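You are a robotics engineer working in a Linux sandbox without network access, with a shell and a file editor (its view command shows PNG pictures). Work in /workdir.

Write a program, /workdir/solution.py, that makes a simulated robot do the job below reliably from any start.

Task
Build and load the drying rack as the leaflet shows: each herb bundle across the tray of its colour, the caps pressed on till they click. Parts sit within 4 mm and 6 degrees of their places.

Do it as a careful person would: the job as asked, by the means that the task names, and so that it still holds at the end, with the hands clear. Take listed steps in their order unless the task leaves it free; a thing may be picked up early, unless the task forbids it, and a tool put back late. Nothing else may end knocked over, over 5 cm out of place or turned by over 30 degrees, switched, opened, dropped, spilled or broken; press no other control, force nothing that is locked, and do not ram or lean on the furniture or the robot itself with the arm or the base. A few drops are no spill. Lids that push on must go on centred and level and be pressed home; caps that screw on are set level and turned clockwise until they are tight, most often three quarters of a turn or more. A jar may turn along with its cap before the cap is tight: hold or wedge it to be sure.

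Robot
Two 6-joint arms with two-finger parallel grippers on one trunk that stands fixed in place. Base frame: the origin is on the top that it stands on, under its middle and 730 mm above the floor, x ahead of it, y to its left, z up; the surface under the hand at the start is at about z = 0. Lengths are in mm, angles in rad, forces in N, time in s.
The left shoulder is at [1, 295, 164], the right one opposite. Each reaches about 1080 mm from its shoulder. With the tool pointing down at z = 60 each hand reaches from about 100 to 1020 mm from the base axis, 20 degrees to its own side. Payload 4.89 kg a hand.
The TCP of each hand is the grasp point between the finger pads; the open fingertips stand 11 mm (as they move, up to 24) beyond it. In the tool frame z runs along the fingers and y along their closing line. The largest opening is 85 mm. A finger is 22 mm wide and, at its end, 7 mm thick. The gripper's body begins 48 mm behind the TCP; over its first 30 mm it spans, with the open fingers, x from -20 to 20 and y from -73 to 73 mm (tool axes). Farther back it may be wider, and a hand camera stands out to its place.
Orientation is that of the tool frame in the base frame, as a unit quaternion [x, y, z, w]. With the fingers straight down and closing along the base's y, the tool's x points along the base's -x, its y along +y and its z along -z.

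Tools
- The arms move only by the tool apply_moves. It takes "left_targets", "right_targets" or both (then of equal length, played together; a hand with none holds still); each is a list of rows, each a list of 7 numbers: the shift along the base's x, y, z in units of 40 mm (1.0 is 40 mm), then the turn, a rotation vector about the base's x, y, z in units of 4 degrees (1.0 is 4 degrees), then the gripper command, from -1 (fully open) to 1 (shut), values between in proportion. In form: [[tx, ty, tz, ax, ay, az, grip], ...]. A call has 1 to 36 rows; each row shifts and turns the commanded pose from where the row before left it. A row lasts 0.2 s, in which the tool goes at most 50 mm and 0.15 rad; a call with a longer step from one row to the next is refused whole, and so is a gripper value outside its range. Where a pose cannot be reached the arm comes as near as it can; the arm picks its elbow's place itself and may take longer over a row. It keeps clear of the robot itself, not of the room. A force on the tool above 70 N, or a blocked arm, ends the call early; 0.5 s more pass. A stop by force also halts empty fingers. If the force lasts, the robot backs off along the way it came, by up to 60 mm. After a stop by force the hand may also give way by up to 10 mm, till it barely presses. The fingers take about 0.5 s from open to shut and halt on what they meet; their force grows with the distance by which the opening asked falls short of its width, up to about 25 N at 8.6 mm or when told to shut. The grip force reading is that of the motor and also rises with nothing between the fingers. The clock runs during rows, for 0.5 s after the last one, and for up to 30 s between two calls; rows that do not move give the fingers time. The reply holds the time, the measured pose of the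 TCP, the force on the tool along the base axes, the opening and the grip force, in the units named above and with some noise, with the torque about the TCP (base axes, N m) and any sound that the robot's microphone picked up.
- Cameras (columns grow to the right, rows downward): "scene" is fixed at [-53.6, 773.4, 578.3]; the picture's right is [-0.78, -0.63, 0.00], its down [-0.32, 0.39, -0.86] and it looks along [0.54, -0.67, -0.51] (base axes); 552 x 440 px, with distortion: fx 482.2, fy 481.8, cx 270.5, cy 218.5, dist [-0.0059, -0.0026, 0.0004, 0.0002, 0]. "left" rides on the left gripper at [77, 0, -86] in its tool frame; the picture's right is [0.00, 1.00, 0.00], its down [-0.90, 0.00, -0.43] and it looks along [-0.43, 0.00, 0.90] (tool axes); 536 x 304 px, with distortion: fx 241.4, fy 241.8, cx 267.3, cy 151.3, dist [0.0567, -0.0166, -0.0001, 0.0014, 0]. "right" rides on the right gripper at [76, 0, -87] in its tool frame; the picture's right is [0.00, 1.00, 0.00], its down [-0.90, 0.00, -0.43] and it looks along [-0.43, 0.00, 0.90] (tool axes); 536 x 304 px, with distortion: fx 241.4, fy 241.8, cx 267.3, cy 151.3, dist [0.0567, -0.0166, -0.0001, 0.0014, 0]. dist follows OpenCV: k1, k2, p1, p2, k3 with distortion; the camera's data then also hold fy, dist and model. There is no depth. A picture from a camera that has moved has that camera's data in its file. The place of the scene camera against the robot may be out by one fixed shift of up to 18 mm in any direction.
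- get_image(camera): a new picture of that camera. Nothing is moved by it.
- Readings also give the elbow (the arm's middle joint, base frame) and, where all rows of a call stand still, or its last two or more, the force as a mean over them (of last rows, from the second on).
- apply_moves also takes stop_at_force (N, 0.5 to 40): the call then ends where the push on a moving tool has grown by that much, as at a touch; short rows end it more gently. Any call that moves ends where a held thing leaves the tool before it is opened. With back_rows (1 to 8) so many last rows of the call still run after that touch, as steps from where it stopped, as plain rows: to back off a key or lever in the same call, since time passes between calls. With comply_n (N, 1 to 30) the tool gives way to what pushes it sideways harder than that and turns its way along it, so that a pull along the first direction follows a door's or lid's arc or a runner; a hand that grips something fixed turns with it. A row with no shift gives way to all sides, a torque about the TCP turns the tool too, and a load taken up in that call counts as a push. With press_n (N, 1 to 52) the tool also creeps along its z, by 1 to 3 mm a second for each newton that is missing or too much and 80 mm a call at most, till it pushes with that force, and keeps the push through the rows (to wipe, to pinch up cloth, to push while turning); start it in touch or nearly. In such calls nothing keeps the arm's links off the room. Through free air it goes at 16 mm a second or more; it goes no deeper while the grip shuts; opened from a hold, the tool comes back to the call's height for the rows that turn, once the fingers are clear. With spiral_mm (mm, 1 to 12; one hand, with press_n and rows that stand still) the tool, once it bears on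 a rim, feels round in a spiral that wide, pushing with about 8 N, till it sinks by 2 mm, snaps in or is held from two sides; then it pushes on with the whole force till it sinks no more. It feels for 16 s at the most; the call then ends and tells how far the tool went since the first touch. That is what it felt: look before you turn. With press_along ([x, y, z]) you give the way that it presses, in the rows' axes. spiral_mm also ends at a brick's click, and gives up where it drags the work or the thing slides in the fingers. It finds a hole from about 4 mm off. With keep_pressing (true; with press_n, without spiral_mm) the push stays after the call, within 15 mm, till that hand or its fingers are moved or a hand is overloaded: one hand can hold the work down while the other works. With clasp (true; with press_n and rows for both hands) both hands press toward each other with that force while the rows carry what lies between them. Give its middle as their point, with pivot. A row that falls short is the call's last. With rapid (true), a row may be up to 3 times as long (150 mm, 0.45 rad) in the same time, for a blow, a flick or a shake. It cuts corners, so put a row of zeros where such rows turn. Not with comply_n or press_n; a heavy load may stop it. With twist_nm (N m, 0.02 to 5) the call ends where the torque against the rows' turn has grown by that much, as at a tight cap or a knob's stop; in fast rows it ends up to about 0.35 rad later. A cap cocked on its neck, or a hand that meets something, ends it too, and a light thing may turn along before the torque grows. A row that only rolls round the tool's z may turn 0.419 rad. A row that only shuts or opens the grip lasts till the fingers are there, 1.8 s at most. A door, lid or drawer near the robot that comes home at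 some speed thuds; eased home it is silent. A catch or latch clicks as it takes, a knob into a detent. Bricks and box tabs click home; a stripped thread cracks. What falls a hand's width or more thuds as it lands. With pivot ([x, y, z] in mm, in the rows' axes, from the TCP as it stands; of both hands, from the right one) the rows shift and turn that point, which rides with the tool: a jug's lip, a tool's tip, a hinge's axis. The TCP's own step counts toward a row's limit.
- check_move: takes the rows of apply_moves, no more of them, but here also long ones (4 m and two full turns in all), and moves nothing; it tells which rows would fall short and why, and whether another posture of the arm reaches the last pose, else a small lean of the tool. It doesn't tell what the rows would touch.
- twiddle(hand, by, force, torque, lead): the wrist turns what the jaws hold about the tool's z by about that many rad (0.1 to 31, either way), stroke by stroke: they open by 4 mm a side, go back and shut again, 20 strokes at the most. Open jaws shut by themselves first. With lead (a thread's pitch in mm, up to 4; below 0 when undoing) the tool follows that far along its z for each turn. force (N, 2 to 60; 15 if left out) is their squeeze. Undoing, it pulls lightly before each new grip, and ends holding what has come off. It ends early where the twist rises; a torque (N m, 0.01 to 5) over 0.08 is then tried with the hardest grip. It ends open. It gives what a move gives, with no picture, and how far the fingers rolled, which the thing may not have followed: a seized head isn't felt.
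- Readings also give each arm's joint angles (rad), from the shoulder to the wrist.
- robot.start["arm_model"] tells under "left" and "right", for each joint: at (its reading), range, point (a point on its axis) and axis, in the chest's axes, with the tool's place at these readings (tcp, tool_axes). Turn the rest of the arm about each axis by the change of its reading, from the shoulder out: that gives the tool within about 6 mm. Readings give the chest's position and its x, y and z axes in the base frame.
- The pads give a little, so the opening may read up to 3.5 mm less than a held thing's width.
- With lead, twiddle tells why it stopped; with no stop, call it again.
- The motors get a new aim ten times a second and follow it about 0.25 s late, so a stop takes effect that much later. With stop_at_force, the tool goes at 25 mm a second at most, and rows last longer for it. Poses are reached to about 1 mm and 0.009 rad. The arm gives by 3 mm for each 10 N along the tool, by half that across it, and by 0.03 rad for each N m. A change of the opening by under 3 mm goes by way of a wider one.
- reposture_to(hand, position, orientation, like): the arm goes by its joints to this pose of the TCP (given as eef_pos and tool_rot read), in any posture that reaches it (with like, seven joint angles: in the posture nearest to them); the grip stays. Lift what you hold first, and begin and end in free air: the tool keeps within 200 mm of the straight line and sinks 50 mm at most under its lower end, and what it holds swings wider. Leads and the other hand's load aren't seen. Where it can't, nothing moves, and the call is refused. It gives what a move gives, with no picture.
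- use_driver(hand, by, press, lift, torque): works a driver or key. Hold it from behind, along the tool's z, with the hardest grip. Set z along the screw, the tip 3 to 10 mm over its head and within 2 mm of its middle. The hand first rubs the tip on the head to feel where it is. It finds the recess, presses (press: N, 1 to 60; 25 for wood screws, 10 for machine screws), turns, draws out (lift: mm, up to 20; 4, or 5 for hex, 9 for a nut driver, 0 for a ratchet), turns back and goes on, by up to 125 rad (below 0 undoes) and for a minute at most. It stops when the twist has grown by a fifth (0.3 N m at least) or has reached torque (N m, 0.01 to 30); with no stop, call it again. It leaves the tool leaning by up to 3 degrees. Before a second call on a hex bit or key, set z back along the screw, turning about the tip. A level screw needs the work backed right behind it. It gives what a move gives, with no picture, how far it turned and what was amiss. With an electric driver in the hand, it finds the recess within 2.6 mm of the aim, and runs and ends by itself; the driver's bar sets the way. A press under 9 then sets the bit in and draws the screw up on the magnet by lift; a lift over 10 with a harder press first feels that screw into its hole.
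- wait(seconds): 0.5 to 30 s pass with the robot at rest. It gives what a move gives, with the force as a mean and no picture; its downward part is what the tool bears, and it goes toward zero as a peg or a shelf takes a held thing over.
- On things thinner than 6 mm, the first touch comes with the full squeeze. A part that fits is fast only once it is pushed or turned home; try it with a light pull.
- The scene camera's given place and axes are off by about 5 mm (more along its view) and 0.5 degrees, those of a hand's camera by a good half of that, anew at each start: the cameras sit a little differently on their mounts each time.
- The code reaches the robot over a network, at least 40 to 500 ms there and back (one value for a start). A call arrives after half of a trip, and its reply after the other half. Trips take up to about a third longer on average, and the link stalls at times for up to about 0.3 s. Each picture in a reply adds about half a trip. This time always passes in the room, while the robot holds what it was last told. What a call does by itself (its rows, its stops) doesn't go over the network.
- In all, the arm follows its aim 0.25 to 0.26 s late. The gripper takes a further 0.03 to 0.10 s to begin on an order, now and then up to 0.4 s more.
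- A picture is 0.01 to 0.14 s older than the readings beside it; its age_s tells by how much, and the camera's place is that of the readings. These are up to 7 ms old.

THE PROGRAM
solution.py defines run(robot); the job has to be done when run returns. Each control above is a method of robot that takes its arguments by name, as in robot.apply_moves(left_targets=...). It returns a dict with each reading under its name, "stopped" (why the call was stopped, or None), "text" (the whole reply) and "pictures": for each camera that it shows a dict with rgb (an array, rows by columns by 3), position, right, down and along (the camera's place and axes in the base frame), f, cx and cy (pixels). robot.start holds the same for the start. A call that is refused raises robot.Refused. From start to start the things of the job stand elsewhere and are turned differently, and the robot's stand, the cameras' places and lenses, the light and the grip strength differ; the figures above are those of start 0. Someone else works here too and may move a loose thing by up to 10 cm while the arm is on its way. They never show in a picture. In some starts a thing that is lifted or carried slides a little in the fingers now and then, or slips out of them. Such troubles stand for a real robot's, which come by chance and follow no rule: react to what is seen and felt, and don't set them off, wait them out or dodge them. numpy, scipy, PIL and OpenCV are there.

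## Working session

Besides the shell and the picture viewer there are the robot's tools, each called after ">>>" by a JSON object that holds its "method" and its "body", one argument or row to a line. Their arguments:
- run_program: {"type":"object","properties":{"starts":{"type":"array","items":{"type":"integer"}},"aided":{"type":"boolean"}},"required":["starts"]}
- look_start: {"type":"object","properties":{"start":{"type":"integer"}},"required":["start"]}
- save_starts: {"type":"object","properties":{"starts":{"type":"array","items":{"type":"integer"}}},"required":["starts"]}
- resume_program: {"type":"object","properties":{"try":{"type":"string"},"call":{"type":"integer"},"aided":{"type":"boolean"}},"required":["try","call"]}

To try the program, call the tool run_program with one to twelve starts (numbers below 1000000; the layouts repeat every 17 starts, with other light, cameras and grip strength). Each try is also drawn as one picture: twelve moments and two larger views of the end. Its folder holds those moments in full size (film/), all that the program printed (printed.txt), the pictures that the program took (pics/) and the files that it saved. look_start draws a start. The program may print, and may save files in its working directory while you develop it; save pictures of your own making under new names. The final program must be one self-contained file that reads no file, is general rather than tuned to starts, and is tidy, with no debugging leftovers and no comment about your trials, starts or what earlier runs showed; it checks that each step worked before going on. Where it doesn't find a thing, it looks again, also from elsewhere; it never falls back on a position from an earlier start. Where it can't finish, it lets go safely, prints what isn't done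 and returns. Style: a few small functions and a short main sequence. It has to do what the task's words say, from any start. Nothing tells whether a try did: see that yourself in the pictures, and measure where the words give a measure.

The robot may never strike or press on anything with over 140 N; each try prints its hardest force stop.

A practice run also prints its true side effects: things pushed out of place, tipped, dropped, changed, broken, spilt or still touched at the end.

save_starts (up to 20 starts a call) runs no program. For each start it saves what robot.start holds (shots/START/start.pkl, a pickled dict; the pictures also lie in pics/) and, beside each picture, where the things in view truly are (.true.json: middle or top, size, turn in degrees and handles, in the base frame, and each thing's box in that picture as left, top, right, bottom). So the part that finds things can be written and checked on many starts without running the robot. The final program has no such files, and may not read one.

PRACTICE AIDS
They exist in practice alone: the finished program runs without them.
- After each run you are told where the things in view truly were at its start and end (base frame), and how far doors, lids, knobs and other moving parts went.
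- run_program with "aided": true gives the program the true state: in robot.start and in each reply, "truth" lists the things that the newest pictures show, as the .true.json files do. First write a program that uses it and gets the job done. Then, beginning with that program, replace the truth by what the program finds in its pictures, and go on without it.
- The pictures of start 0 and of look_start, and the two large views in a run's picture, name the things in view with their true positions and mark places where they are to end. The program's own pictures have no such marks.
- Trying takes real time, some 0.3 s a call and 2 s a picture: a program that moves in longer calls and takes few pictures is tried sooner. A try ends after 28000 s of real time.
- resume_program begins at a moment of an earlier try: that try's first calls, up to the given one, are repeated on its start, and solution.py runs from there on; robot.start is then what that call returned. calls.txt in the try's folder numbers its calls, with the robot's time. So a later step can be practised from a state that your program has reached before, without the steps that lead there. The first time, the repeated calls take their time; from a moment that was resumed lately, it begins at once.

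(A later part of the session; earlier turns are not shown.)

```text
right go [ 425.8 -167.1  339.5] -> [ 424.3 -166.6  341. ] aerr [-0.1  0.1  0.3] [ 0.487  0.035  0.     1.538  1.295  1.909 -0.857] [-0.6 -1.2  0.2] []
right go [ 251.  -103.3  339.5] -> [ 252.9 -103.8  337.8] aerr [ 0.2 -0.2 -0.4] [ 0.935 -0.319  0.     1.929  1.658  2.002 -1.7  ] [ 0.4  0.  -0.5] []
right go [ 420 -430  360] -> [ 422.  -433.8  362.1] aerr [-0.5  0.1  0.4] [-0.424 -0.37   0.     1.829  1.457  1.562 -1.464] [ 0.4 -0.4  0.1] []
right go [ 420 -430  360] -> [ 418.6 -427.1  360. ] aerr [ 0.1 -0.1  0.1] [-0.403 -0.377  0.     1.838  1.461  1.573 -0.4  ] [-0.4  0.  -0.1] []
left go [533.4 400.  339.5] -> [535.4 396.6 337.7] aerr [-0.3 -0.1  0.1] [-0.19   0.19   0.     1.337  1.098  1.658 -0.171] [ 0.  -0.6 -0.7] []
left go [385.8 397.1 339.5] -> [383.2 397.  339.8] aerr [-0.4 -0.2  0.1] [-0.024 -0.37   0.     1.927  1.487  2.009 -1.408] [-0.4  0.2 -0.3] []
left go [425.8 167.1 339.5] -> [424.5 166.4 339.5] aerr [-0.  -0.   0.1] [ 0.487  0.037  0.     1.541  1.297  1.911 -0.862] [0.5 0.2 0.1] []
left go [251.  103.3 339.5] -> [254.1 106.3 340.1] aerr [ 0.1 -0.2 -0.2] [ 0.927 -0.326  0.     1.929  1.656  2.002 -1.7  ] [-0.4  0.   0.3] []
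left go [420 430 360] -> [422.6 428.2 360.6] aerr [ 0.3 -0.2  0.1] [-0.403 -0.365  0.     1.829  1.459  1.567 -1.452] [ 0.5 -0.5  0. ] []
left go [420 430 360] -> [418.4 429.4 359.8] aerr [-0.5 -0.1 -0.1] [-0.403 -0.377  0.     1.84   1.464  1.58  -0.401] [-0.9 -0.5 -0.7] []

start 3: the program ran to its end; ended at 40 s after 83 calls; force stops 0; side effects: none; picture: runs/007_start3/film.png
truly, at the start (base frame, mm): rack foot middle [305.0, 4.0, 16.0], turned 1.0 degrees; ladder side middle [438.0, 237.0, 121.0], turned -90.0 degrees; top rail middle [523.0, 410.0, 6.0], turned -87.0 degrees; ladder side middle [438.0, 173.0, 121.0], turned -90.0 degrees; top rail middle [418.0, 484.0, 6.0], turned -75.0 degrees; mint bundle middle [629.0, -312.0, 9.0], turned -40.0 degrees; yellow drying tray middle [280.0, 414.0, 12.0], turned -90.0 degrees; chamomile bundle middle [478.0, -264.0, 9.0], turned 25.0 degrees; red drying tray middle [256.0, -404.0, 12.0], turned 69.0 degrees; rose bundle middle [470.0, 23.0, 9.0], turned -103.0 degrees; purple drying tray middle [108.0, 167.0, 12.0], turned -105.0 degrees; lavender bundle middle [443.0, -416.0, 9.0], turned 103.0 degrees; drying sign middle [438.0, 303.0, 54.0], turned 0.0 degrees; dowel cap middle [502.0, -85.0, 9.0], turned -156.0 degrees; dowel cap middle [581.0, -389.0, 9.0], turned -115.0 degrees; rack leaflet middle [632.0, 5.0, 133.0], turned -90.0 degrees
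truly, at the end (base frame, mm): rack foot middle [305.0, 4.0, 16.0], turned 1.0 degrees; ladder side middle [438.0, 237.0, 121.0], turned -90.0 degrees; top rail middle [523.0, 410.0, 6.0], turned -87.0 degrees; ladder side middle [438.0, 173.0, 121.0], turned -90.0 degrees; top rail middle [418.0, 484.0, 6.0], turned -75.0 degrees; green drying tray middle [236.0, -190.0, 12.0], turned -102.0 degrees; mint bundle middle [629.0, -312.0, 9.0], turned -40.0 degrees; yellow drying tray middle [280.0, 414.0, 12.0], turned -90.0 degrees; chamomile bundle middle [478.0, -264.0, 9.0], turned 25.0 degrees; red drying tray middle [256.0, -404.0, 12.0], turned 69.0 degrees; rose bundle middle [470.0, 23.0, 9.0], turned -103.0 degrees; purple drying tray middle [108.0, 167.0, 12.0], turned -105.0 degrees; lavender bundle middle [443.0, -416.0, 9.0], turned 103.0 degrees; drying sign middle [438.0, 303.0, 54.0], turned 0.0 degrees; dowel cap middle [502.0, -85.0, 9.0], turned -156.0 degrees; dowel cap middle [581.0, -389.0, 9.0], turned -115.0 degrees
left go [552.7  95.1 360. ] -> [553.2  95.  360.3] aerr [0. 0. 0.] [0.353 0.199 0.    1.318 1.517 1.571 0.353] [0.6 0.7 0. ] []
right go [ 658.3 -389.6  360. ] -> [ 658.5 -388.6  359. ] aerr [ 0.   0.1 -0. ] [-0.173  0.22   0.     1.295  1.517  1.573 -0.173] [ 0.6 -0.2  0.2] []
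left go [450 430 360] -> [448.4 431.1 358.9] aerr [0.3 0.1 0. ] [-0.384 -0.302  0.     1.792  1.491  1.566 -0.386] [0.1 0.3 0.8] []
right go [ 533.4 -400.   339.5] -> [ 534.8 -401.1  341.7] aerr [-0.1  0.2  0.1] [-0.202  0.185  0.     1.332  1.093  1.653 -0.183] [ 0.7 -0.6  0.2] []
right go [ 385.8 -397.1  339.5] -> [ 386.2 -396.5  337.9] aerr [ 0.4  0.1 -0.3] [-0.024 -0.367  0.     1.932  1.501  2.011 -1.41 ] [-1.   0.   0.1] []
right go [ 425.8 -167.1  339.5] -> [ 424.2 -166.5  340.4] aerr [0.3 0.1 0.1] [ 0.489  0.038  0.     1.538  1.292  1.913 -0.853] [ 0.7  0.9 -0.1] []
right go [ 251.  -103.3  339.5] -> [ 252.2 -103.8  338.2] aerr [-0.1 -0.4 -0.2] [ 0.934 -0.323  0.     1.93   1.658  1.998 -1.702] [-0.7  0.   0.8] []
right go [ 420 -430  360] -> [ 418.6 -432.4  360.7] aerr [-0.  -0.2  0.3] [-0.417 -0.375  0.     1.834  1.456  1.571 -1.461] [ 0.5 -0.2  0.1] []
right go [ 420 -430  360] -> [ 420.6 -427.4  360.5] aerr [ 0.  -0.1  0.1] [-0.401 -0.372  0.     1.834  1.461  1.571 -0.4  ] [ 0.3 -0.3 -0.4] []
left go [533.4 400.  339.5] -> [533.8 398.5 340.2] aerr [-0.2 -0.1  0. ] [-0.195  0.185  0.     1.337  1.093  1.656 -0.178] [ 0.6  0.3 -0.1] []
left go [385.8 397.1 339.5] -> [385.6 396.8 339.3] aerr [ 0.1 -0.1 -0.1] [-0.03  -0.365  0.     1.923  1.491  2.002 -1.41 ] [-0.8  0.8 -0.1] []
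left go [425.8 167.1 339.5] -> [425.3 168.4 339.7] aerr [ 0.   0.2 -0. ] [ 0.483  0.033  0.     1.545  1.302  1.913 -0.864] [ 0.2  0.1 -0.5] []
left go [251.  103.3 339.5] -> [253.5 103.7 340.7] aerr [-0.   0.1  0.1] [ 0.935 -0.321  0.     1.923  1.658  2.005 -1.696] [-0.9  0.6  0.2] []
left go [420 430 360] -> [420.3 430.6 359.4] aerr [ 0.2 -0.1  0. ] [-0.412 -0.372  0.     1.836  1.461  1.567 -1.461] [-0.6 -0.2 -0.5] []
left go [420 430 360] -> [418.9 427.6 359.2] aerr [0.  0.1 0.3] [-0.403 -0.379  0.     1.841  1.464  1.571 -0.408] [0.1 0.3 0. ] []

start 4: the program ran to its end; ended at 46 s after 83 calls; force stops 0; side effects: none; picture: runs/007_start4/film.png
truly, at the start (base frame, mm): rack foot middle [397.0, 29.0, 16.0], turned -87.0 degrees; ladder side middle [438.0, 237.0, 121.0], turned -90.0 degrees; top rail middle [489.0, 348.0, 6.0], turned 4.0 degrees; ladder side middle [438.0, 173.0, 121.0], turned -90.0 degrees; top rail middle [473.0, 454.0, 6.0], turned -134.0 degrees; green drying tray middle [148.0, -208.0, 12.0], turned 41.0 degrees; mint bundle middle [537.0, -257.0, 9.0], turned -176.0 degrees; yellow drying tray middle [275.0, 438.0, 12.0], turned 134.0 degrees; chamomile bundle middle [479.0, -160.0, 9.0], turned -100.0 degrees; red drying tray middle [215.0, -426.0, 12.0], turned 132.0 degrees; rose bundle middle [224.0, -65.0, 9.0], turned -12.0 degrees; purple drying tray middle [169.0, 157.0, 12.0], turned -43.0 degrees; lavender bundle middle [323.0, -181.0, 9.0], turned 80.0 degrees; drying sign middle [438.0, 303.0, 54.0], turned 0.0 degrees; dowel cap middle [613.0, -284.0, 9.0], turned -6.0 degrees; dowel cap middle [518.0, -351.0, 9.0], turned 50.0 degrees
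truly, at the end (base frame, mm): rack foot middle [397.0, 29.0, 16.0], turned -87.0 degrees; ladder side middle [438.0, 237.0, 121.0], turned -90.0 degrees; top rail middle [489.0, 348.0, 6.0], turned 4.0 degrees; ladder side middle [438.0, 173.0, 121.0], turned -90.0 degrees; top rail middle [473.0, 454.0, 6.0], turned -134.0 degrees; green drying tray middle [148.0, -208.0, 12.0], turned 41.0 degrees; mint bundle middle [537.0, -257.0, 9.0], turned -176.0 degrees; yellow drying tray middle [275.0, 438.0, 12.0], turned 134.0 degrees; chamomile bundle middle [479.0, -160.0, 9.0], turned -100.0 degrees; red drying tray middle [215.0, -426.0, 12.0], turned 132.0 degrees; rose bundle middle [224.0, -65.0, 9.0], turned -12.0 degrees; purple drying tray middle [169.0, 157.0, 12.0], turned -43.0 degrees; lavender bundle middle [323.0, -181.0, 9.0], turned 80.0 degrees; drying sign middle [438.0, 303.0, 54.0], turned 0.0 degrees; dowel cap middle [613.0, -284.0, 9.0], turned -6.0 degrees; dowel cap middle [518.0, -351.0, 9.0], turned 50.0 degrees
left go [505.9 242.8 360. ] -> [504.7 243.2 359. ] aerr [0.  0.1 0. ] [ 0.094 -0.077  0.     1.614  1.539  1.571  0.094] [-0.6  0.   0. ] []
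right go [ 634.9 -243.7  360. ] -> [ 634.9 -244.   359.7] aerr [0.  0.1 0. ] [0.072 0.225 0.    1.288 1.513 1.571 0.073] [ 0.6  0.2 -0.9] []
left go [450 430 360] -> [450.7 431.5 357.6] aerr [0.1 0.  0. ] [-0.38  -0.295  0.     1.792  1.497  1.569 -0.38 ] [0.5 0.6 0.2] []
right go [ 533.4 -400.   339.5] -> [ 535.  -399.6  340.8] aerr [-0.1  0.3  0.1] [-0.201  0.185  0.     1.335  1.094  1.651 -0.18 ] [-0.1 -0.5 -0.8] []
right go [ 385.8 -397.1  339.5] -> [ 385.4 -397.3  338.3] aerr [ 0.7  0.2 -0.3] [-0.023 -0.368  0.     1.932  1.499  2.014 -1.408] [ 0.4 -0.4  0.1] []
right go [ 425.8 -167.1  339.5] -> [ 422.9 -167.5  340.4] aerr [0.2 0.  0.2] [ 0.489  0.035  0.     1.539  1.292  1.913 -0.855] [ 0.4  0.4 -0.4] []
right go [ 251.  -103.3  339.5] -> [ 251.7 -103.4  340.1] aerr [-0.1 -0.4 -0.2] [ 0.934 -0.323  0.     1.923  1.655  1.998 -1.7  ] [ 0.2  0.2 -0.4] []
right go [ 420 -430  360] -> [ 421.9 -429.5  357.8] aerr [-0.  -0.4 -0.3] [-0.403 -0.365  0.     1.834  1.463  1.573 -1.454] [-0.1 -0.3 -0.2] []
right go [ 420 -430  360] -> [ 418.4 -429.8  360.9] aerr [0.5 0.  0.3] [-0.407 -0.379  0.     1.838  1.463  1.576 -0.401] [-0.4  0.9  0.6] []
left go [533.4 400.  339.5] -> [533.7 399.1 341.6] aerr [-0.1 -0.1  0.1] [-0.197  0.185  0.     1.332  1.087  1.656 -0.18 ] [ 0.4 -0.1 -0.5] []
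left go [385.8 397.1 339.5] -> [386.9 396.4 341.1] aerr [-0.3  0.   0. ] [-0.024 -0.363  0.     1.92   1.489  2.005 -1.407] [0.1 0.1 1.1] []
left go [425.8 167.1 339.5] -> [425.7 166.5 339.6] aerr [-0.1  0.2  0.2] [ 0.489  0.038  0.     1.538  1.299  1.915 -0.86 ] [-0.7  0.6  0.8] []
left go [251.  103.3 339.5] -> [249.5 104.2 338.7] aerr [-0.2 -0.4 -0.2] [ 0.941 -0.321  0.     1.925  1.644  2.002 -1.684] [ 0.5  0.1 -0.4] []
left go [420 430 360] -> [422.6 432.4 361.2] aerr [ 0.2  0.3 -0.3] [-0.415 -0.37   0.     1.833  1.466  1.567 -1.457] [ 0.6 -0.6  0.3] []
left go [420 430 360] -> [419.2 428.3 359.4] aerr [0.  0.  0.2] [-0.405 -0.377  0.     1.84   1.464  1.571 -0.408] [-0.1 -0.3  0.4] []

start 5: the program ran to its end; ended at 60 s after 83 calls; force stops 0; side effects: none; picture: runs/007_start5/film.png
truly, at the start (base frame, mm): rack foot middle [432.0, -99.0, 16.0], turned -96.0 degrees; ladder side middle [438.0, 137.0, 121.0], turned -90.0 degrees; top rail middle [583.0, 249.0, 6.0], turned 130.0 degrees; ladder side middle [438.0, 73.0, 121.0], turned -90.0 degrees; top rail middle [400.0, 382.0, 6.0], turned 97.0 degrees; green drying tray middle [248.0, -292.0, 12.0], turned -76.0 degrees; yellow drying tray middle [279.0, 232.0, 12.0], turned 10.0 degrees; chamomile bundle middle [469.0, -271.0, 9.0], turned 8.0 degrees; red drying tray middle [242.0, -497.0, 12.0], turned 161.0 degrees; rose bundle middle [368.0, -290.0, 9.0], turned -86.0 degrees; lavender bundle middle [512.0, -425.0, 9.0], turned -157.0 degrees; drying sign middle [438.0, 203.0, 54.0], turned 0.0 degrees; dowel cap middle [626.0, -499.0, 9.0], turned -80.0 degrees; dowel cap middle [686.0, -345.0, 9.0], turned -48.0 degrees; dowel cap middle [565.0, -362.0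, 9.0], turned 103.0 degrees; rack leaflet middle [632.0, -95.0, 133.0], turned -90.0 degrees
truly, at the end (base frame, mm): rack foot middle [432.0, -99.0, 16.0], turned -96.0 degrees; ladder side middle [438.0, 137.0, 121.0], turned -90.0 degrees; top rail middle [583.0, 249.0, 6.0], turned 130.0 degrees; ladder side middle [438.0, 73.0, 121.0], turned -90.0 degrees; top rail middle [400.0, 382.0, 6.0], turned 97.0 degrees; green drying tray middle [248.0, -292.0, 12.0], turned -76.0 degrees; mint bundle middle [396.0, -435.0, 9.0], turned -87.0 degrees; yellow drying tray middle [279.0, 232.0, 12.0], turned 10.0 degrees; chamomile bundle middle [469.0, -271.0, 9.0], turned 8.0 degrees; red drying tray middle [242.0, -497.0, 12.0], turned 161.0 degrees; rose bundle middle [368.0, -290.0, 9.0], turned -86.0 degrees; purple drying tray middle [169.0, -48.0, 12.0], turned -23.0 degrees; lavender bundle middle [512.0, -425.0, 9.0], turned -157.0 degrees; drying sign middle [438.0, 203.0, 54.0], turned 0.0 degrees; dowel cap middle [626.0, -499.0, 9.0], turned -80.0 degrees; dowel cap middle [686.0, -345.0, 9.0], turned -48.0 degrees
left go [473.4  35.9 360. ] -> [472.8  35.8 360.7] aerr [0.1 0.1 0. ] [0.51  0.131 0.    1.396 1.529 1.571 0.51 ] [ 0.1 -0.5 -0.6] []
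right go [ 557.4 -478.4  360. ] -> [ 556.7 -478.2  360.6] aerr [0.  0.1 0. ] [-0.387 -0.024  0.     1.56   1.538  1.571 -0.387] [-0.4 -0.1  0.4] []
left go [450 430 360] -> [449.8 430.8 357.8] aerr [ 0.2 -0.   0. ] [-0.382 -0.298  0.     1.792  1.494  1.566 -0.382] [-0.6 -0.4  0. ] []
right go [ 533.4 -400.   339.5] -> [ 533.7 -400.   338.1] aerr [ 0.1 -0.2 -0. ] [-0.199  0.187  0.     1.34   1.094  1.658 -0.18 ] [0.8 0.3 0. ] []
right go [ 385.8 -397.1  339.5] -> [ 387.  -396.4  339.6] aerr [-0.1 -0.2  0.1] [-0.03  -0.36   0.     1.92   1.487  2.002 -1.408] [-0.6  0.5  0.6] []
right go [ 425.8 -167.1  339.5] -> [ 426.4 -167.7  339.4] aerr [-0.1  0.1 -0. ] [ 0.483  0.037  0.     1.541  1.302  1.911 -0.866] [-0.9  0.  -0.1] []
right go [ 251.  -103.3  339.5] -> [ 251.  -103.4  340.3] aerr [0.1 0.1 0.1] [ 0.942 -0.321  0.     1.923  1.651  2.007 -1.686] [1.2 0.  0.1] []
right go [ 420 -430  360] -> [ 419.4 -430.1  359.3] aerr [-0.3  0.2 -0. ] [-0.414 -0.38   0.     1.843  1.466  1.566 -1.461] [-0.7  0.1  0.4] []
right go [ 420 -430  360] -> [ 420.6 -430.3  359.9] aerr [ 0.3 -0.1  0.3] [-0.405 -0.372  0.     1.836  1.464  1.576 -0.4  ] [ 0.1 -0.3  0.4] []
left go [533.4 400.  339.5] -> [533.6 399.3 340. ] aerr [-0.7 -0.1  0.1] [-0.194  0.185  0.     1.337  1.094  1.665 -0.173] [0.3 0.  0.9] []
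left go [385.8 397.1 339.5] -> [386.7 396.4 340.1] aerr [-0.  -0.6 -0. ] [-0.026 -0.356  0.     1.915  1.478  2.004 -1.408] [ 0.6 -1.2 -0.4] []
left go [425.8 167.1 339.5] -> [425.7 166.8 340. ] aerr [0.1 0.4 0.1] [ 0.487  0.035  0.     1.541  1.302  1.913 -0.862] [ 0.2 -0.4 -0.5] []
left go [251.  103.3 339.5] -> [250.2 103.8 339.3] aerr [-0.3 -0.1 -0.1] [ 0.942 -0.319  0.     1.923  1.648  2.007 -1.684] [-0.5  0.8  0.2] []
left go [420 430 360] -> [422.2 430.9 361. ] aerr [ 0.2 -0.3 -0.3] [-0.412 -0.365  0.     1.826  1.454  1.567 -1.454] [-0.2 -0.1 -1.3] []
left go [420 430 360] -> [419.3 429.  360.1] aerr [-0.3 -0.1  0. ] [-0.403 -0.375  0.     1.838  1.463  1.576 -0.403] [ 0.6 -0.8 -0.4] []

start 6: the program ran to its end; ended at 44 s after 83 calls; force stops 0; side effects: none; picture: runs/007_start6/film.png
truly, at the start (base frame, mm): rack foot middle [429.0, -95.0, 16.0], turned 85.0 degrees; ladder side middle [438.0, 137.0, 121.0], turned -90.0 degrees; top rail middle [424.0, 329.0, 6.0], turned -103.0 degrees; ladder side middle [438.0, 73.0, 121.0], turned -90.0 degrees; top rail middle [592.0, 357.0, 6.0], turned 103.0 degrees; green drying tray middle [166.0, -199.0, 12.0], turned 81.0 degrees; mint bundle middle [347.0, -324.0, 9.0], turned 94.0 degrees; yellow drying tray middle [251.0, 374.0, 12.0], turned 52.0 degrees; chamomile bundle middle [425.0, -426.0, 9.0], turned -172.0 degrees; red drying tray middle [204.0, -516.0, 12.0], turned -93.0 degrees; rose bundle middle [181.0, -361.0, 9.0], turned -5.0 degrees; purple drying tray middle [207.0, 49.0, 12.0], turned -139.0 degrees; lavender bundle middle [561.0, -538.0, 9.0], turned 74.0 degrees; drying sign middle [438.0, 203.0, 54.0], turned 0.0 degrees; dowel cap middle [299.0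, -209.0, 9.0], turned -121.0 degrees; dowel cap middle [263.0, -367.0, 9.0], turned -7.0 degrees
truly, at the end (base frame, mm): rack foot middle [429.0, -95.0, 16.0], turned 85.0 degrees; ladder side middle [438.0, 137.0, 121.0], turned -90.0 degrees; top rail middle [424.0, 329.0, 6.0], turned -103.0 degrees; ladder side middle [438.0, 73.0, 121.0], turned -90.0 degrees; top rail middle [592.0, 357.0, 6.0], turned 103.0 degrees; green drying tray middle [166.0, -199.0, 12.0], turned 81.0 degrees; mint bundle middle [347.0, -324.0, 9.0], turned 94.0 degrees; yellow drying tray middle [251.0, 374.0, 12.0], turned 52.0 degrees; chamomile bundle middle [425.0, -426.0, 9.0], turned -172.0 degrees; rose bundle middle [181.0, -361.0, 9.0], turned -5.0 degrees; purple drying tray middle [207.0, 49.0, 12.0], turned -139.0 degrees; lavender bundle middle [561.0, -538.0, 9.0], turned 74.0 degrees; drying sign middle [438.0, 203.0, 54.0], turned 0.0 degrees; dowel cap middle [299.0, -209.0, 9.0], turned -121.0 degrees; dowel cap middle [563.0, -327.0, 9.0], turned 24.0 degrees; dowel cap middle [507.0, -318.0, 9.0], turned -33.0 degrees
left go [474.1 -26.2 360. ] -> [475.  -26.6 360.6] aerr [0.  0.1 0. ] [0.6   0.246 0.    1.258 1.504 1.571 0.6  ] [-0.7  0.3 -0.7] []
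right go [ 512.8 -511.9  360. ] -> [ 511.9 -512.1  361.9] aerr [0.1 0.1 0. ] [-0.496 -0.12   0.     1.646  1.529  1.571 -0.496] [-0.2 -0.9  0.4] []
left go [450 430 360] -> [448.1 429.9 360.4] aerr [ 0.3 -0.   0.1] [-0.382 -0.302  0.     1.789  1.485  1.566 -0.382] [ 0.6 -0.2 -0.4] []
right go [ 533.4 -400.   339.5] -> [ 535.1 -399.5  337.5] aerr [ 0.1 -0.1 -0. ] [-0.197  0.188  0.     1.34   1.1    1.656 -0.18 ] [-0.7  0.2  0. ] []
right go [ 385.8 -397.1  339.5] -> [ 385.  -398.8  340.2] aerr [-0.2 -0.3  0.2] [-0.037 -0.365  0.     1.922  1.485  2.    -1.415] [ 0.3 -0.3 -0.5] []
right go [ 425.8 -167.1  339.5] -> [ 426.9 -164.6  339.1] aerr [ 0.3  0.1 -0.1] [ 0.492  0.045  0.     1.532  1.295  1.916 -0.859] [-0.8 -0.6  0. ] []
right go [ 251.  -103.3  339.5] -> [ 250.1 -103.4  339.1] aerr [-0.1 -0.1 -0.1] [ 0.941 -0.323  0.     1.927  1.656  2.    -1.691] [0.4 0.3 1. ] []
right go [ 420 -430  360] -> [ 418.8 -433.8  360.8] aerr [-0.2 -0.3  0.3] [-0.422 -0.374  0.     1.833  1.452  1.569 -1.464] [ 0.2  0.  -0.9] []
right go [ 420 -430  360] -> [ 420.9 -428.1  359.5] aerr [ 0.2 -0.1  0. ] [-0.401 -0.372  0.     1.836  1.464  1.574 -0.401] [ 0.1 -0.4  0. ] []
left go [533.4 400.  339.5] -> [534.6 399.2 338. ] aerr [-0.4 -0.2  0.3] [-0.194  0.188  0.     1.339  1.096  1.662 -0.178] [ 0.  -1.2 -0.4] []
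left go [385.8 397.1 339.5] -> [385.1 400.  339.2] aerr [-0.  -0.1 -0.3] [-0.04  -0.368  0.     1.927  1.492  2.002 -1.417] [-0.6 -1.1  0.6] []
left go [425.8 167.1 339.5] -> [424.7 167.3 339.9] aerr [-0.1  0.3 -0.3] [ 0.487  0.035  0.     1.541  1.297  1.915 -0.855] [-0.2  0.1  0. ] []
left go [251.  103.3 339.5] -> [251.4 103.4 338.1] aerr [-0.5 -0.3  0.2] [ 0.939 -0.318  0.     1.925  1.653  2.005 -1.693] [0.  0.3 0.7] []
left go [420 430 360] -> [419.2 429.8 361.4] aerr [-0.1  0.3 -0.3] [-0.41  -0.38   0.     1.838  1.464  1.569 -1.454] [ 0.5 -0.4  0.7] []
left go [420 430 360] -> [422.9 427.8 359.3] aerr [0.1 0.  0. ] [-0.401 -0.368  0.     1.834  1.466  1.569 -0.401] [0.2 0.2 0.1] []

start 7: the program ran to its end; ended at 38 s after 83 calls; force stops 0; side effects: none; picture: runs/007_start7/film.png
truly, at the start (base frame, mm): rack foot middle [415.0, 36.0, 16.0], turned -96.0 degrees; ladder side middle [438.0, 237.0, 121.0], turned -90.0 degrees; top rail middle [379.0, 385.0, 6.0], turned -93.0 degrees; ladder side middle [438.0, 173.0, 121.0], turned -90.0 degrees; top rail middle [596.0, 438.0, 6.0], turned -84.0 degrees; green drying tray middle [227.0, -256.0, 12.0], turned 159.0 degrees; mint bundle middle [373.0, -413.0, 9.0], turned 91.0 degrees; yellow drying tray middle [280.0, 380.0, 12.0], turned -98.0 degrees; chamomile bundle middle [243.0, 70.0, 9.0], turned -180.0 degrees; rose bundle middle [406.0, -171.0, 9.0], turned -13.0 degrees; purple drying tray middle [201.0, 197.0, 12.0], turned -14.0 degrees; lavender bundle middle [479.0, -372.0, 9.0], turned 92.0 degrees; drying sign middle [438.0, 303.0, 54.0], turned 0.0 degrees; dowel cap middle [268.0, -145.0, 9.0], turned -96.0 degrees; dowel cap middle [237.0, -4.0,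 9.0], turned -47.0 degrees; dowel cap middle [568.0, -309.0, 9.0], turned -56.0 degrees
truly, at the end (base frame, mm): rack foot middle [415.0, 36.0, 16.0], turned -96.0 degrees; ladder side middle [438.0, 237.0, 121.0], turned -90.0 degrees; top rail middle [379.0, 385.0, 6.0], turned -93.0 degrees; ladder side middle [438.0, 173.0, 121.0], turned -90.0 degrees; top rail middle [596.0, 438.0, 6.0], turned -84.0 degrees; green drying tray middle [227.0, -256.0, 12.0], turned 159.0 degrees; mint bundle middle [373.0, -413.0, 9.0], turned 91.0 degrees; yellow drying tray middle [280.0, 380.0, 12.0], turned -98.0 degrees; chamomile bundle middle [243.0, 70.0, 9.0], turned -180.0 degrees; red drying tray middle [226.0, -467.0, 12.0], turned 78.0 degrees; rose bundle middle [406.0, -171.0, 9.0], turned -13.0 degrees; purple drying tray middle [201.0, 197.0, 12.0], turned -14.0 degrees; lavender bundle middle [479.0, -372.0, 9.0], turned 92.0 degrees; drying sign middle [438.0, 303.0, 54.0], turned 0.0 degrees; dowel cap middle [435.0, -234.0, 9.0], turned 62.0 degrees; dowel cap middle [268.0, -145.0, 9.0], turned -96.0 degrees
left go [573.1 366.3 360. ] -> [571.  364.5 360.1] aerr [0.  0.1 0. ] [-0.155  0.009  0.     1.529  1.539  1.571 -0.155] [-0.6  0.   0.2] []
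right go [ 636.1 -217.5  360. ] -> [ 637.2 -219.1  359.4] aerr [0.  0.1 0. ] [0.113 0.25  0.    1.257 1.508 1.571 0.113] [ 1.5 -1.6  0.4] []
left go [450 430 360] -> [452.5 430.2 359.8] aerr [0.1 0.2 0. ] [-0.377 -0.293  0.     1.785  1.496  1.567 -0.377] [ 0.3  0.1 -0.1] []
right go [ 533.4 -400.   339.5] -> [ 530.8 -401.3  339.7] aerr [-0.1  0.2  0.2] [-0.204  0.175  0.     1.349  1.098  1.655 -0.183] [0.3 0.5 1. ] []
right go [ 385.8 -397.1  339.5] -> [ 386.7 -393.7  340.6] aerr [ 0.4  0.1 -0.5] [-0.017 -0.361  0.     1.92   1.489  2.009 -1.405] [-0.2 -0.2  0.7] []
right go [ 425.8 -167.1  339.5] -> [ 423.2 -164.5  339.5] aerr [0.4 0.  0. ] [ 0.494  0.04   0.     1.536  1.292  1.915 -0.852] [-0.1 -0.2 -0.1] []
right go [ 251.  -103.3  339.5] -> [ 252.8 -104.9  337.4] aerr [ 0.1 -0.4  0.1] [ 0.93  -0.321  0.     1.93   1.656  1.998 -1.696] [ 1.1 -1.2 -0.3] []
right go [ 420 -430  360] -> [ 422.3 -434.7  361.5] aerr [-0.2  0.1 -0. ] [-0.422 -0.368  0.     1.829  1.461  1.566 -1.47 ] [-0.4  0.6  0.1] []
right go [ 420 -430  360] -> [ 419.  -427.2  360.3] aerr [ 0.1 -0.2  0.2] [-0.4   -0.375  0.     1.836  1.457  1.574 -0.396] [-0.5  0.4  0.5] []
left go [533.4 400.  339.5] -> [532.4 402.5 338.9] aerr [-0.3 -0.2  0.1] [-0.202  0.183  0.     1.344  1.096  1.662 -0.182] [0.  0.1 0.2] []
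left go [385.8 397.1 339.5] -> [388.5 396.2 339.4] aerr [ 0.1 -0.5  0.1] [-0.028 -0.354  0.     1.916  1.487  2.002 -1.412] [-0.2 -0.1 -0.2] []
left go [425.8 167.1 339.5] -> [425.7 166.4 339.8] aerr [-0.4 -0.1 -0.2] [ 0.489  0.044  0.     1.532  1.29   1.915 -0.853] [0.2 0.8 0.5] []
left go [251.  103.3 339.5] -> [248.6 103.1 342.2] aerr [ 0.4 -0.2  0.3] [ 0.942 -0.326  0.     1.922  1.649  1.998 -1.689] [ 0.1 -0.1  1.2] []
left go [420 430 360] -> [421.  428.7 360.5] aerr [ 0.3 -0.2 -0.2] [-0.408 -0.37   0.     1.833  1.457  1.567 -1.45 ] [0.1 0.1 0.3] []
left go [420 430 360] -> [421.1 430.7 358.4] aerr [-0.5 -0.1  0.2] [-0.405 -0.372  0.     1.84   1.468  1.578 -0.408] [-0.1  0.6  0.1] []

start 8: the program ran to its end; ended at 57 s after 83 calls; force stops 0; side effects: none; picture: runs/007_start8/film.png
truly, at the start (base frame, mm): rack foot middle [393.0, 45.0, 16.0], turned 1.0 degrees; ladder side middle [438.0, 237.0, 121.0], turned -90.0 degrees; top rail middle [349.0, 402.0, 6.0], turned -95.0 degrees; ladder side middle [438.0, 173.0, 121.0], turned -90.0 degrees; top rail middle [493.0, 425.0, 6.0], turned 114.0 degrees; green drying tray middle [179.0, -28.0, 12.0], turned 107.0 degrees; mint bundle middle [348.0, -336.0, 9.0], turned -96.0 degrees; yellow drying tray middle [216.0, 467.0, 12.0], turned -58.0 degrees; chamomile bundle middle [438.0, -188.0, 9.0], turned -111.0 degrees; red drying tray middle [209.0, -275.0, 12.0], turned -59.0 degrees; rose bundle middle [451.0, -71.0, 9.0], turned 32.0 degrees; purple drying tray middle [270.0, 207.0, 12.0], turned -91.0 degrees; lavender bundle middle [436.0, -333.0, 9.0], turned -78.0 degrees; drying sign middle [438.0, 303.0, 54.0], turned 0.0 degrees; dowel cap middle [657.0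, -286.0, 9.0], turned -109.0 degrees; dowel cap middle [542.0, -341.0, 9.0], turned 168.0 degrees
truly, at the end (base frame, mm): rack foot middle [393.0, 45.0, 16.0], turned 1.0 degrees; ladder side middle [438.0, 237.0, 121.0], turned -90.0 degrees; top rail middle [349.0, 402.0, 6.0], turned -95.0 degrees; ladder side middle [438.0, 173.0, 121.0], turned -90.0 degrees; top rail middle [493.0, 425.0, 6.0], turned 114.0 degrees; green drying tray middle [179.0, -28.0, 12.0], turned 107.0 degrees; mint bundle middle [348.0, -336.0, 9.0], turned -96.0 degrees; yellow drying tray middle [216.0, 467.0, 12.0], turned -58.0 degrees; chamomile bundle middle [438.0, -188.0, 9.0], turned -111.0 degrees; red drying tray middle [209.0, -275.0, 12.0], turned -59.0 degrees; rose bundle middle [451.0, -71.0, 9.0], turned 32.0 degrees; purple drying tray middle [270.0, 207.0, 12.0], turned -91.0 degrees; lavender bundle middle [436.0, -333.0, 9.0], turned -78.0 degrees; drying sign middle [438.0, 303.0, 54.0], turned 0.0 degrees; dowel cap middle [657.0, -286.0, 9.0], turned -109.0 degrees; dowel cap middle [542.0, -341.0, 9.0], turned 168.0 degrees
left go [548.7 117.4 360. ] -> [548.5 118.4 360.5] aerr [0.  0.1 0. ] [0.318 0.157 0.    1.367 1.525 1.571 0.318] [0.3 0.1 0. ] []
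right go [ 540.6 -369.3  360. ] -> [ 540.4 -368.   359.9] aerr [0. 0. 0.] [-0.171 -0.066  0.     1.602  1.539  1.574 -0.171] [-0.1 -0.3 -0.5] []
left go [450 430 360] -> [450.6 428.4 359. ] aerr [0.1 0.  0. ] [-0.374 -0.297  0.     1.789  1.492  1.569 -0.374] [-0.6  0.7 -0.7] []
right go [ 533.4 -400.   339.5] -> [ 533.7 -400.8  339.2] aerr [-0.2  0.  -0.1] [-0.204  0.185  0.     1.339  1.094  1.653 -0.187] [0.1 0.4 1. ] []
right go [ 385.8 -397.1  339.5] -> [ 387.1 -397.7  340. ] aerr [-0.1  0.2  0.1] [-0.033 -0.367  0.     1.925  1.497  2.    -1.414] [-0.2  0.2 -0.7] []
right go [ 425.8 -167.1  339.5] -> [ 424.8 -167.5  338.6] aerr [ 0.6 -0.1  0.2] [ 0.489  0.04   0.     1.539  1.292  1.918 -0.855] [0.1 0.2 0.1] []
right go [ 251.  -103.3  339.5] -> [ 250.7 -103.8  339.7] aerr [ 0.  -0.  -0.2] [ 0.941 -0.323  0.     1.927  1.656  2.005 -1.693] [0.  0.5 0.2] []
right go [ 420 -430  360] -> [ 420.9 -431.   360.4] aerr [-0.4  0.2 -0. ] [-0.415 -0.375  0.     1.836  1.463  1.564 -1.463] [ 0.5 -0.1  1. ] []
right go [ 420 -430  360] -> [ 419.6 -428.6  361.1] aerr [0.1 0.  0. ] [-0.405 -0.375  0.     1.834  1.461  1.573 -0.405] [-0.7 -0.5 -0.6] []
left go [533.4 400.  339.5] -> [533.  400.3 339.6] aerr [-0.1  0.   0.1] [-0.201  0.183  0.     1.34   1.094  1.656 -0.183] [ 0.3 -0.2  0.2] []
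left go [385.8 397.1 339.5] -> [386.7 397.3 339. ] aerr [-0.2 -0.2 -0.1] [-0.03  -0.361  0.     1.923  1.492  2.005 -1.408] [-0.4  0.2 -0.7] []
left go [425.8 167.1 339.5] -> [424.  166.6 339.7] aerr [-0.2  0.1 -0. ] [ 0.49   0.037  0.     1.541  1.297  1.915 -0.857] [ 0.2 -0.5  0. ] []
left go [251.  103.3 339.5] -> [251.8 103.7 340. ] aerr [-0.  -0.   0.2] [ 0.937 -0.323  0.     1.927  1.658  2.004 -1.696] [ 0.5 -0.1 -1. ] []
left go [420 430 360] -> [418.8 430.6 359.4] aerr [ 0.   0.3 -0.3] [-0.414 -0.38   0.     1.843  1.466  1.567 -1.457] [ 0.9 -0.8 -0.4] []
left go [420 430 360] -> [419.9 428.8 360.8] aerr [0.  0.  0.1] [-0.407 -0.375  0.     1.834  1.461  1.571 -0.408] [-0.4 -0.9 -0.1] []
```

```bash
ls /workdir/runs
```

```text
002_start1
003_start0
004_start0
005_start0
006_start0
007_start0
007_start1
007_start2
007_start3
007_start4
007_start5
007_start6
007_start7
007_start8
```

```bash
cd /workdir; ls; ls dev runs; cat dev/base0.py; cat dev/meas.py; cat /tmp/v1.py
```

```text
dev
pics
runs
shots
solution.py
start0
dev:
base0.py
meas.py

runs:
002_start1
003_start0
004_start0
005_start0
006_start0
007_start0
007_start1
007_start2
007_start3
007_start4
007_start5
007_start6
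007_start7
007_start8
import numpy as np, cv2, pickle, time
from scipy.spatial.transform import Rotation as Rot

def rot(axis, deg):
    return Rot.from_euler(axis, deg, degrees=True).as_matrix()
DOWN = np.array([[-1.,0,0],[0,1,0],[0,0,-1]])

class Arm:
    def __init__(s, robot, side):
        s.robot, s.side = robot, side
        s.grip = -1.0
        s.read(robot.start)
    def read(s, r):
        s.r = r
        s.p = np.array(r[s.side+'_eef_pos'], float)
        s.R = Rot.from_quat(r[s.side+'_tool_rot']).as_matrix()
        s.q = np.array(r[s.side+'_joint angles'])
        s.F = np.array(r[s.side+'_ft_force'])
        s.w = r[s.side+'_gripper_width']
        return r
    def rows(s, p, R, step=40., astep=0.13):
        d = np.array(p, float)-s.p
        a = Rot.from_matrix(R@s.R.T).as_rotvec()
        n = int(max(1, np.ceil(np.linalg.norm(d)/step), np.ceil(np.linalg.norm(a)/astep)))
        return [[*(d/n/40), *(np.degrees(a)/n/4), s.grip]]*n
    def go(s, p, R=None, step=40., **kw):
        R = s.R if R is None else R
        rows = s.rows(p, R, step)
        for i in range(0, len(rows), 36):
            r = s.read(s.robot.apply_moves(**{s.side+'_targets': [[float(x) for x in w] for w in rows[i:i+36]]}, **kw))
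            if r['stopped']: print('stopped', r['stopped']); break
        print(s.side, 'go', np.round(p,1), '->', s.p, 'aerr', np.round(np.degrees(Rot.from_matrix(R@s.R.T).as_rotvec()),1), s.q, s.F, list(r.get('pictures',{})))
        return r
    def shot(s, name):
        r = s.robot.get_image(camera=s.side)
        pic = r['pictures'][s.side]
        pickle.dump((pic, s.p, s.R, r.get('truth')), open(name+'.pkl','wb'))
        return pic
    def view(s, at, R, dist, name):
        along = R@np.array([-0.431,0,0.902])
        cam = np.array(at)-along*dist
        s.go(cam-R@np.array([77,0,-86.]), R)
        return s.shot(name)

def unit(v): return np.asarray(v,float)/np.linalg.norm(v)
MIR = np.diag([1.,-1,1])
def ik(side, p, R):
    p = np.array(p,float)
    if side=='right': p, R = MIR@p, MIR@R@MIR
    z = R[:,2]; W = p-242.1*z; d = W-[60,420,164]
    r2 = d[0]**2+d[1]**2-134**2
    if r2<1: return None
    q0 = -np.arctan2(d[1],d[0])-np.arctan2(134,np.sqrt(r2))
    e = np.array([np.cos(q0),-np.sin(q0),0]); n = np.array([np.sin(q0),np.cos(q0),0])
    u = unit(np.cross(z,n)); w = d-100*u
    a,b = w@e, w[2]
    c = (a*a+b*b-425**2-392**2)/(2*425*392)
    if abs(c)>1: return None
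    q3 = np.arccos(c); q1 = np.arctan2(a,b)-np.arctan2(392*np.sin(q3),425+392*c)
    q4 = q1+q3-np.arctan2(-u[2],u@e)
    return np.array([q0,q1,0,q3,q4,np.arccos(-z@n),np.arctan2(R[:,0]@np.cross(z,u),-R[:,0]@u)])
def tool(yaw, tilt=0):
    """yaw 0: camera on the -x side looking to +x; tilt>0 points the fingers the way the camera looks"""
    return rot('z',yaw)@rot('y',-tilt)@DOWN
import numpy as np, cv2, pickle, glob, os
from scipy.spatial.transform import Rotation as Rot
from scipy.optimize import least_squares
class Pic:
    def __init__(s,d,cal=np.zeros(7)):
        s.d=d; s.rgb=d['rgb']; s.R0=np.array([d['right'],d['down'],d['along']]).T; s.p0=np.array(d['position'])
        s.set(cal)
    def set(s,cal):
        d=s.d; k=1+cal[6]/100
        s.K=np.array([[d['f']*k,0,d['cx']],[0,d['fy']*k,d['cy']],[0,0,1]]); s.dist=np.array(d['dist'],float)
        s.p=s.p0+s.R0@cal[:3]; s.R=s.R0@Rot.from_rotvec(np.radians(cal[3:6])).as_matrix()
    def proj(s,P):
        c=(np.asarray(P,float)-s.p)@s.R; x=c[...,:2]/c[...,2:]; r=(x*x).sum(-1,keepdims=True); k1,k2,p1,p2,_=s.dist
        xy=x[...,:1]*x[...,1:]
        x=x*(1+k1*r+k2*r*r)+np.concatenate([2*p1*xy+p2*(r+2*x[...,:1]**2),2*p2*xy+p1*(r+2*x[...,1:]**2)],-1)
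        return x*[s.K[0,0],s.K[1,1]]+s.K[:2,2]
    def ray(s,uv):
        x=cv2.undistortPoints(np.asarray(uv,float).reshape(-1,1,2),s.K,s.dist).reshape(-1,2)
        v=np.c_[x,np.ones(len(x))]@s.R.T
        return v/np.linalg.norm(v,axis=1,keepdims=True)
    def plane(s,o,u,v,ur,vr,res):
        a,b=np.meshgrid(np.arange(*ur,res),np.arange(*vr,res))
        m=s.proj(np.array(o)+a[...,None]*np.array(u)+b[...,None]*np.array(v)).astype(np.float32)
        return cv2.remap(s.rgb,m[...,0],m[...,1],cv2.INTER_CUBIC)
def load(run,pre): return {os.path.basename(f)[:-4]:Pic(pickle.load(open(f,'rb'))[0]) for f in sorted(glob.glob(f'{run}/{pre}*.pkl'))}
def calib(pics):
    sift=cv2.SIFT_create(contrastThreshold=0.015); F=[]
    mask=np.full((304,536),255,np.uint8); mask[175:,:200]=0; mask[175:,340:]=0
    for p in pics:
        k,d=sift.detectAndCompute(cv2.cvtColor(p.rgb,cv2.COLOR_RGB2GRAY),mask); F.append((np.array([q.pt for q in k])-.25,d))
    M=[]
    def err(a,b,ua,ub):
        ra,rb=a.ray(ua),b.ray(ub); n=np.cross(ra,rb); nn=np.linalg.norm(n,axis=1); 
        t=np.einsum('ij,ij->i',np.cross(b.p-a.p,rb),n)/nn**2
        return (n@(b.p-a.p))/nn/np.abs(t)*241,t
    for i in range(len(pics)):
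        for j in range(i):
            m=[a for a,b in cv2.BFMatcher().knnMatch(F[i][1],F[j][1],2) if a.distance<.75*b.distance]
            if len(m)<3 or np.linalg.norm(pics[i].p-pics[j].p)<50: continue
            ua,ub=F[i][0][[a.queryIdx for a in m]],F[j][0][[a.trainIdx for a in m]]
            e,t=err(pics[i],pics[j],ua,ub); ok=(abs(e)<8)&(t>100)&(t<800)
            if ok.sum()>2: M.append((i,j,ua[ok],ub[ok]))
    def res(c):
        for p in pics: p.set(c)
        return np.concatenate([err(pics[i],pics[j],a,b)[0] for i,j,a,b in M])
    r=least_squares(res,np.zeros(7),loss='cauchy',f_scale=1.);r=least_squares(res,r.x,loss='cauchy',f_scale=.3)
    e=res(r.x); print(len(e),np.median(abs(e)),r.x.round(2), (np.sqrt(np.diag(np.linalg.inv(r.jac.T@r.jac)))*.3).round(2)); return r.x
def grid(im,ur,vr,res,step=10):
    im=np.ascontiguousarray(im[...,::-1])
    for a in range(int(np.ceil(ur[0]/step))*step,int(ur[1]),step):
        x=int(round((a-ur[0])/res)); im[::6,min(x,im.shape[1]-1)]=(255,255,0); cv2.putText(im,str(a),(x-10,10),0,.35,(255,255,255),1)
    for a in range(int(np.ceil(vr[0]/step))*step,int(vr[1]),step):
        y=int(round((a-vr[0])/res)); im[min(y,im.shape[0]-1),::6]=(255,255,0); cv2.putText(im,str(a),(0,y+3),0,.35,(255,255,255),1)
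    return im
import sys; sys.path.insert(0,'/workdir/dev')
from meas import *
C=pickle.load(open('/tmp/cal0.pkl','rb'))
P={**load('/workdir/runs/004_start0','l'),**load('/workdir/runs/004_start0','r')}
for k,p in P.items(): p.set(C[k[0]])
def fr(yaw): a=np.radians(yaw); return np.array([np.cos(a),np.sin(a),0]),np.array([-np.sin(a),np.cos(a),0])
Z=np.array([0,0,1.])
def V(n,o,u,v,ur,vr,res=.22,gain=1): return grid(np.clip(P[n].plane(o,u,v,ur,vr,res)*float(gain),0,255).astype(np.uint8),ur,vr,res)
def save(ims,cols,out='/tmp/a.png'):
    h=max(i.shape[0] for i in ims); w=max(i.shape[1] for i in ims)
    ims=[np.pad(i,((0,h-i.shape[0]),(0,w-i.shape[1]),(0,0))) for i in ims]
    while len(ims)%cols: ims.append(ims[0]*0)
    cv2.imwrite(out,np.vstack([np.hstack(ims[i:i+cols]) for i in range(0,len(ims),cols)]))
def mont(run,names,out='/tmp/a.png',f=1.6,cols=2,gain=1):
    ims=[np.clip(cv2.resize(pickle.load(open(f'/workdir/runs/{run}/{n}.pkl','rb'))[0]['rgb'][...,::-1],None,fx=f,fy=f,interpolation=cv2.INTER_CUBIC)*float(gain),0,255).astype(np.uint8) for n in names]
    save(ims,cols,out)
```

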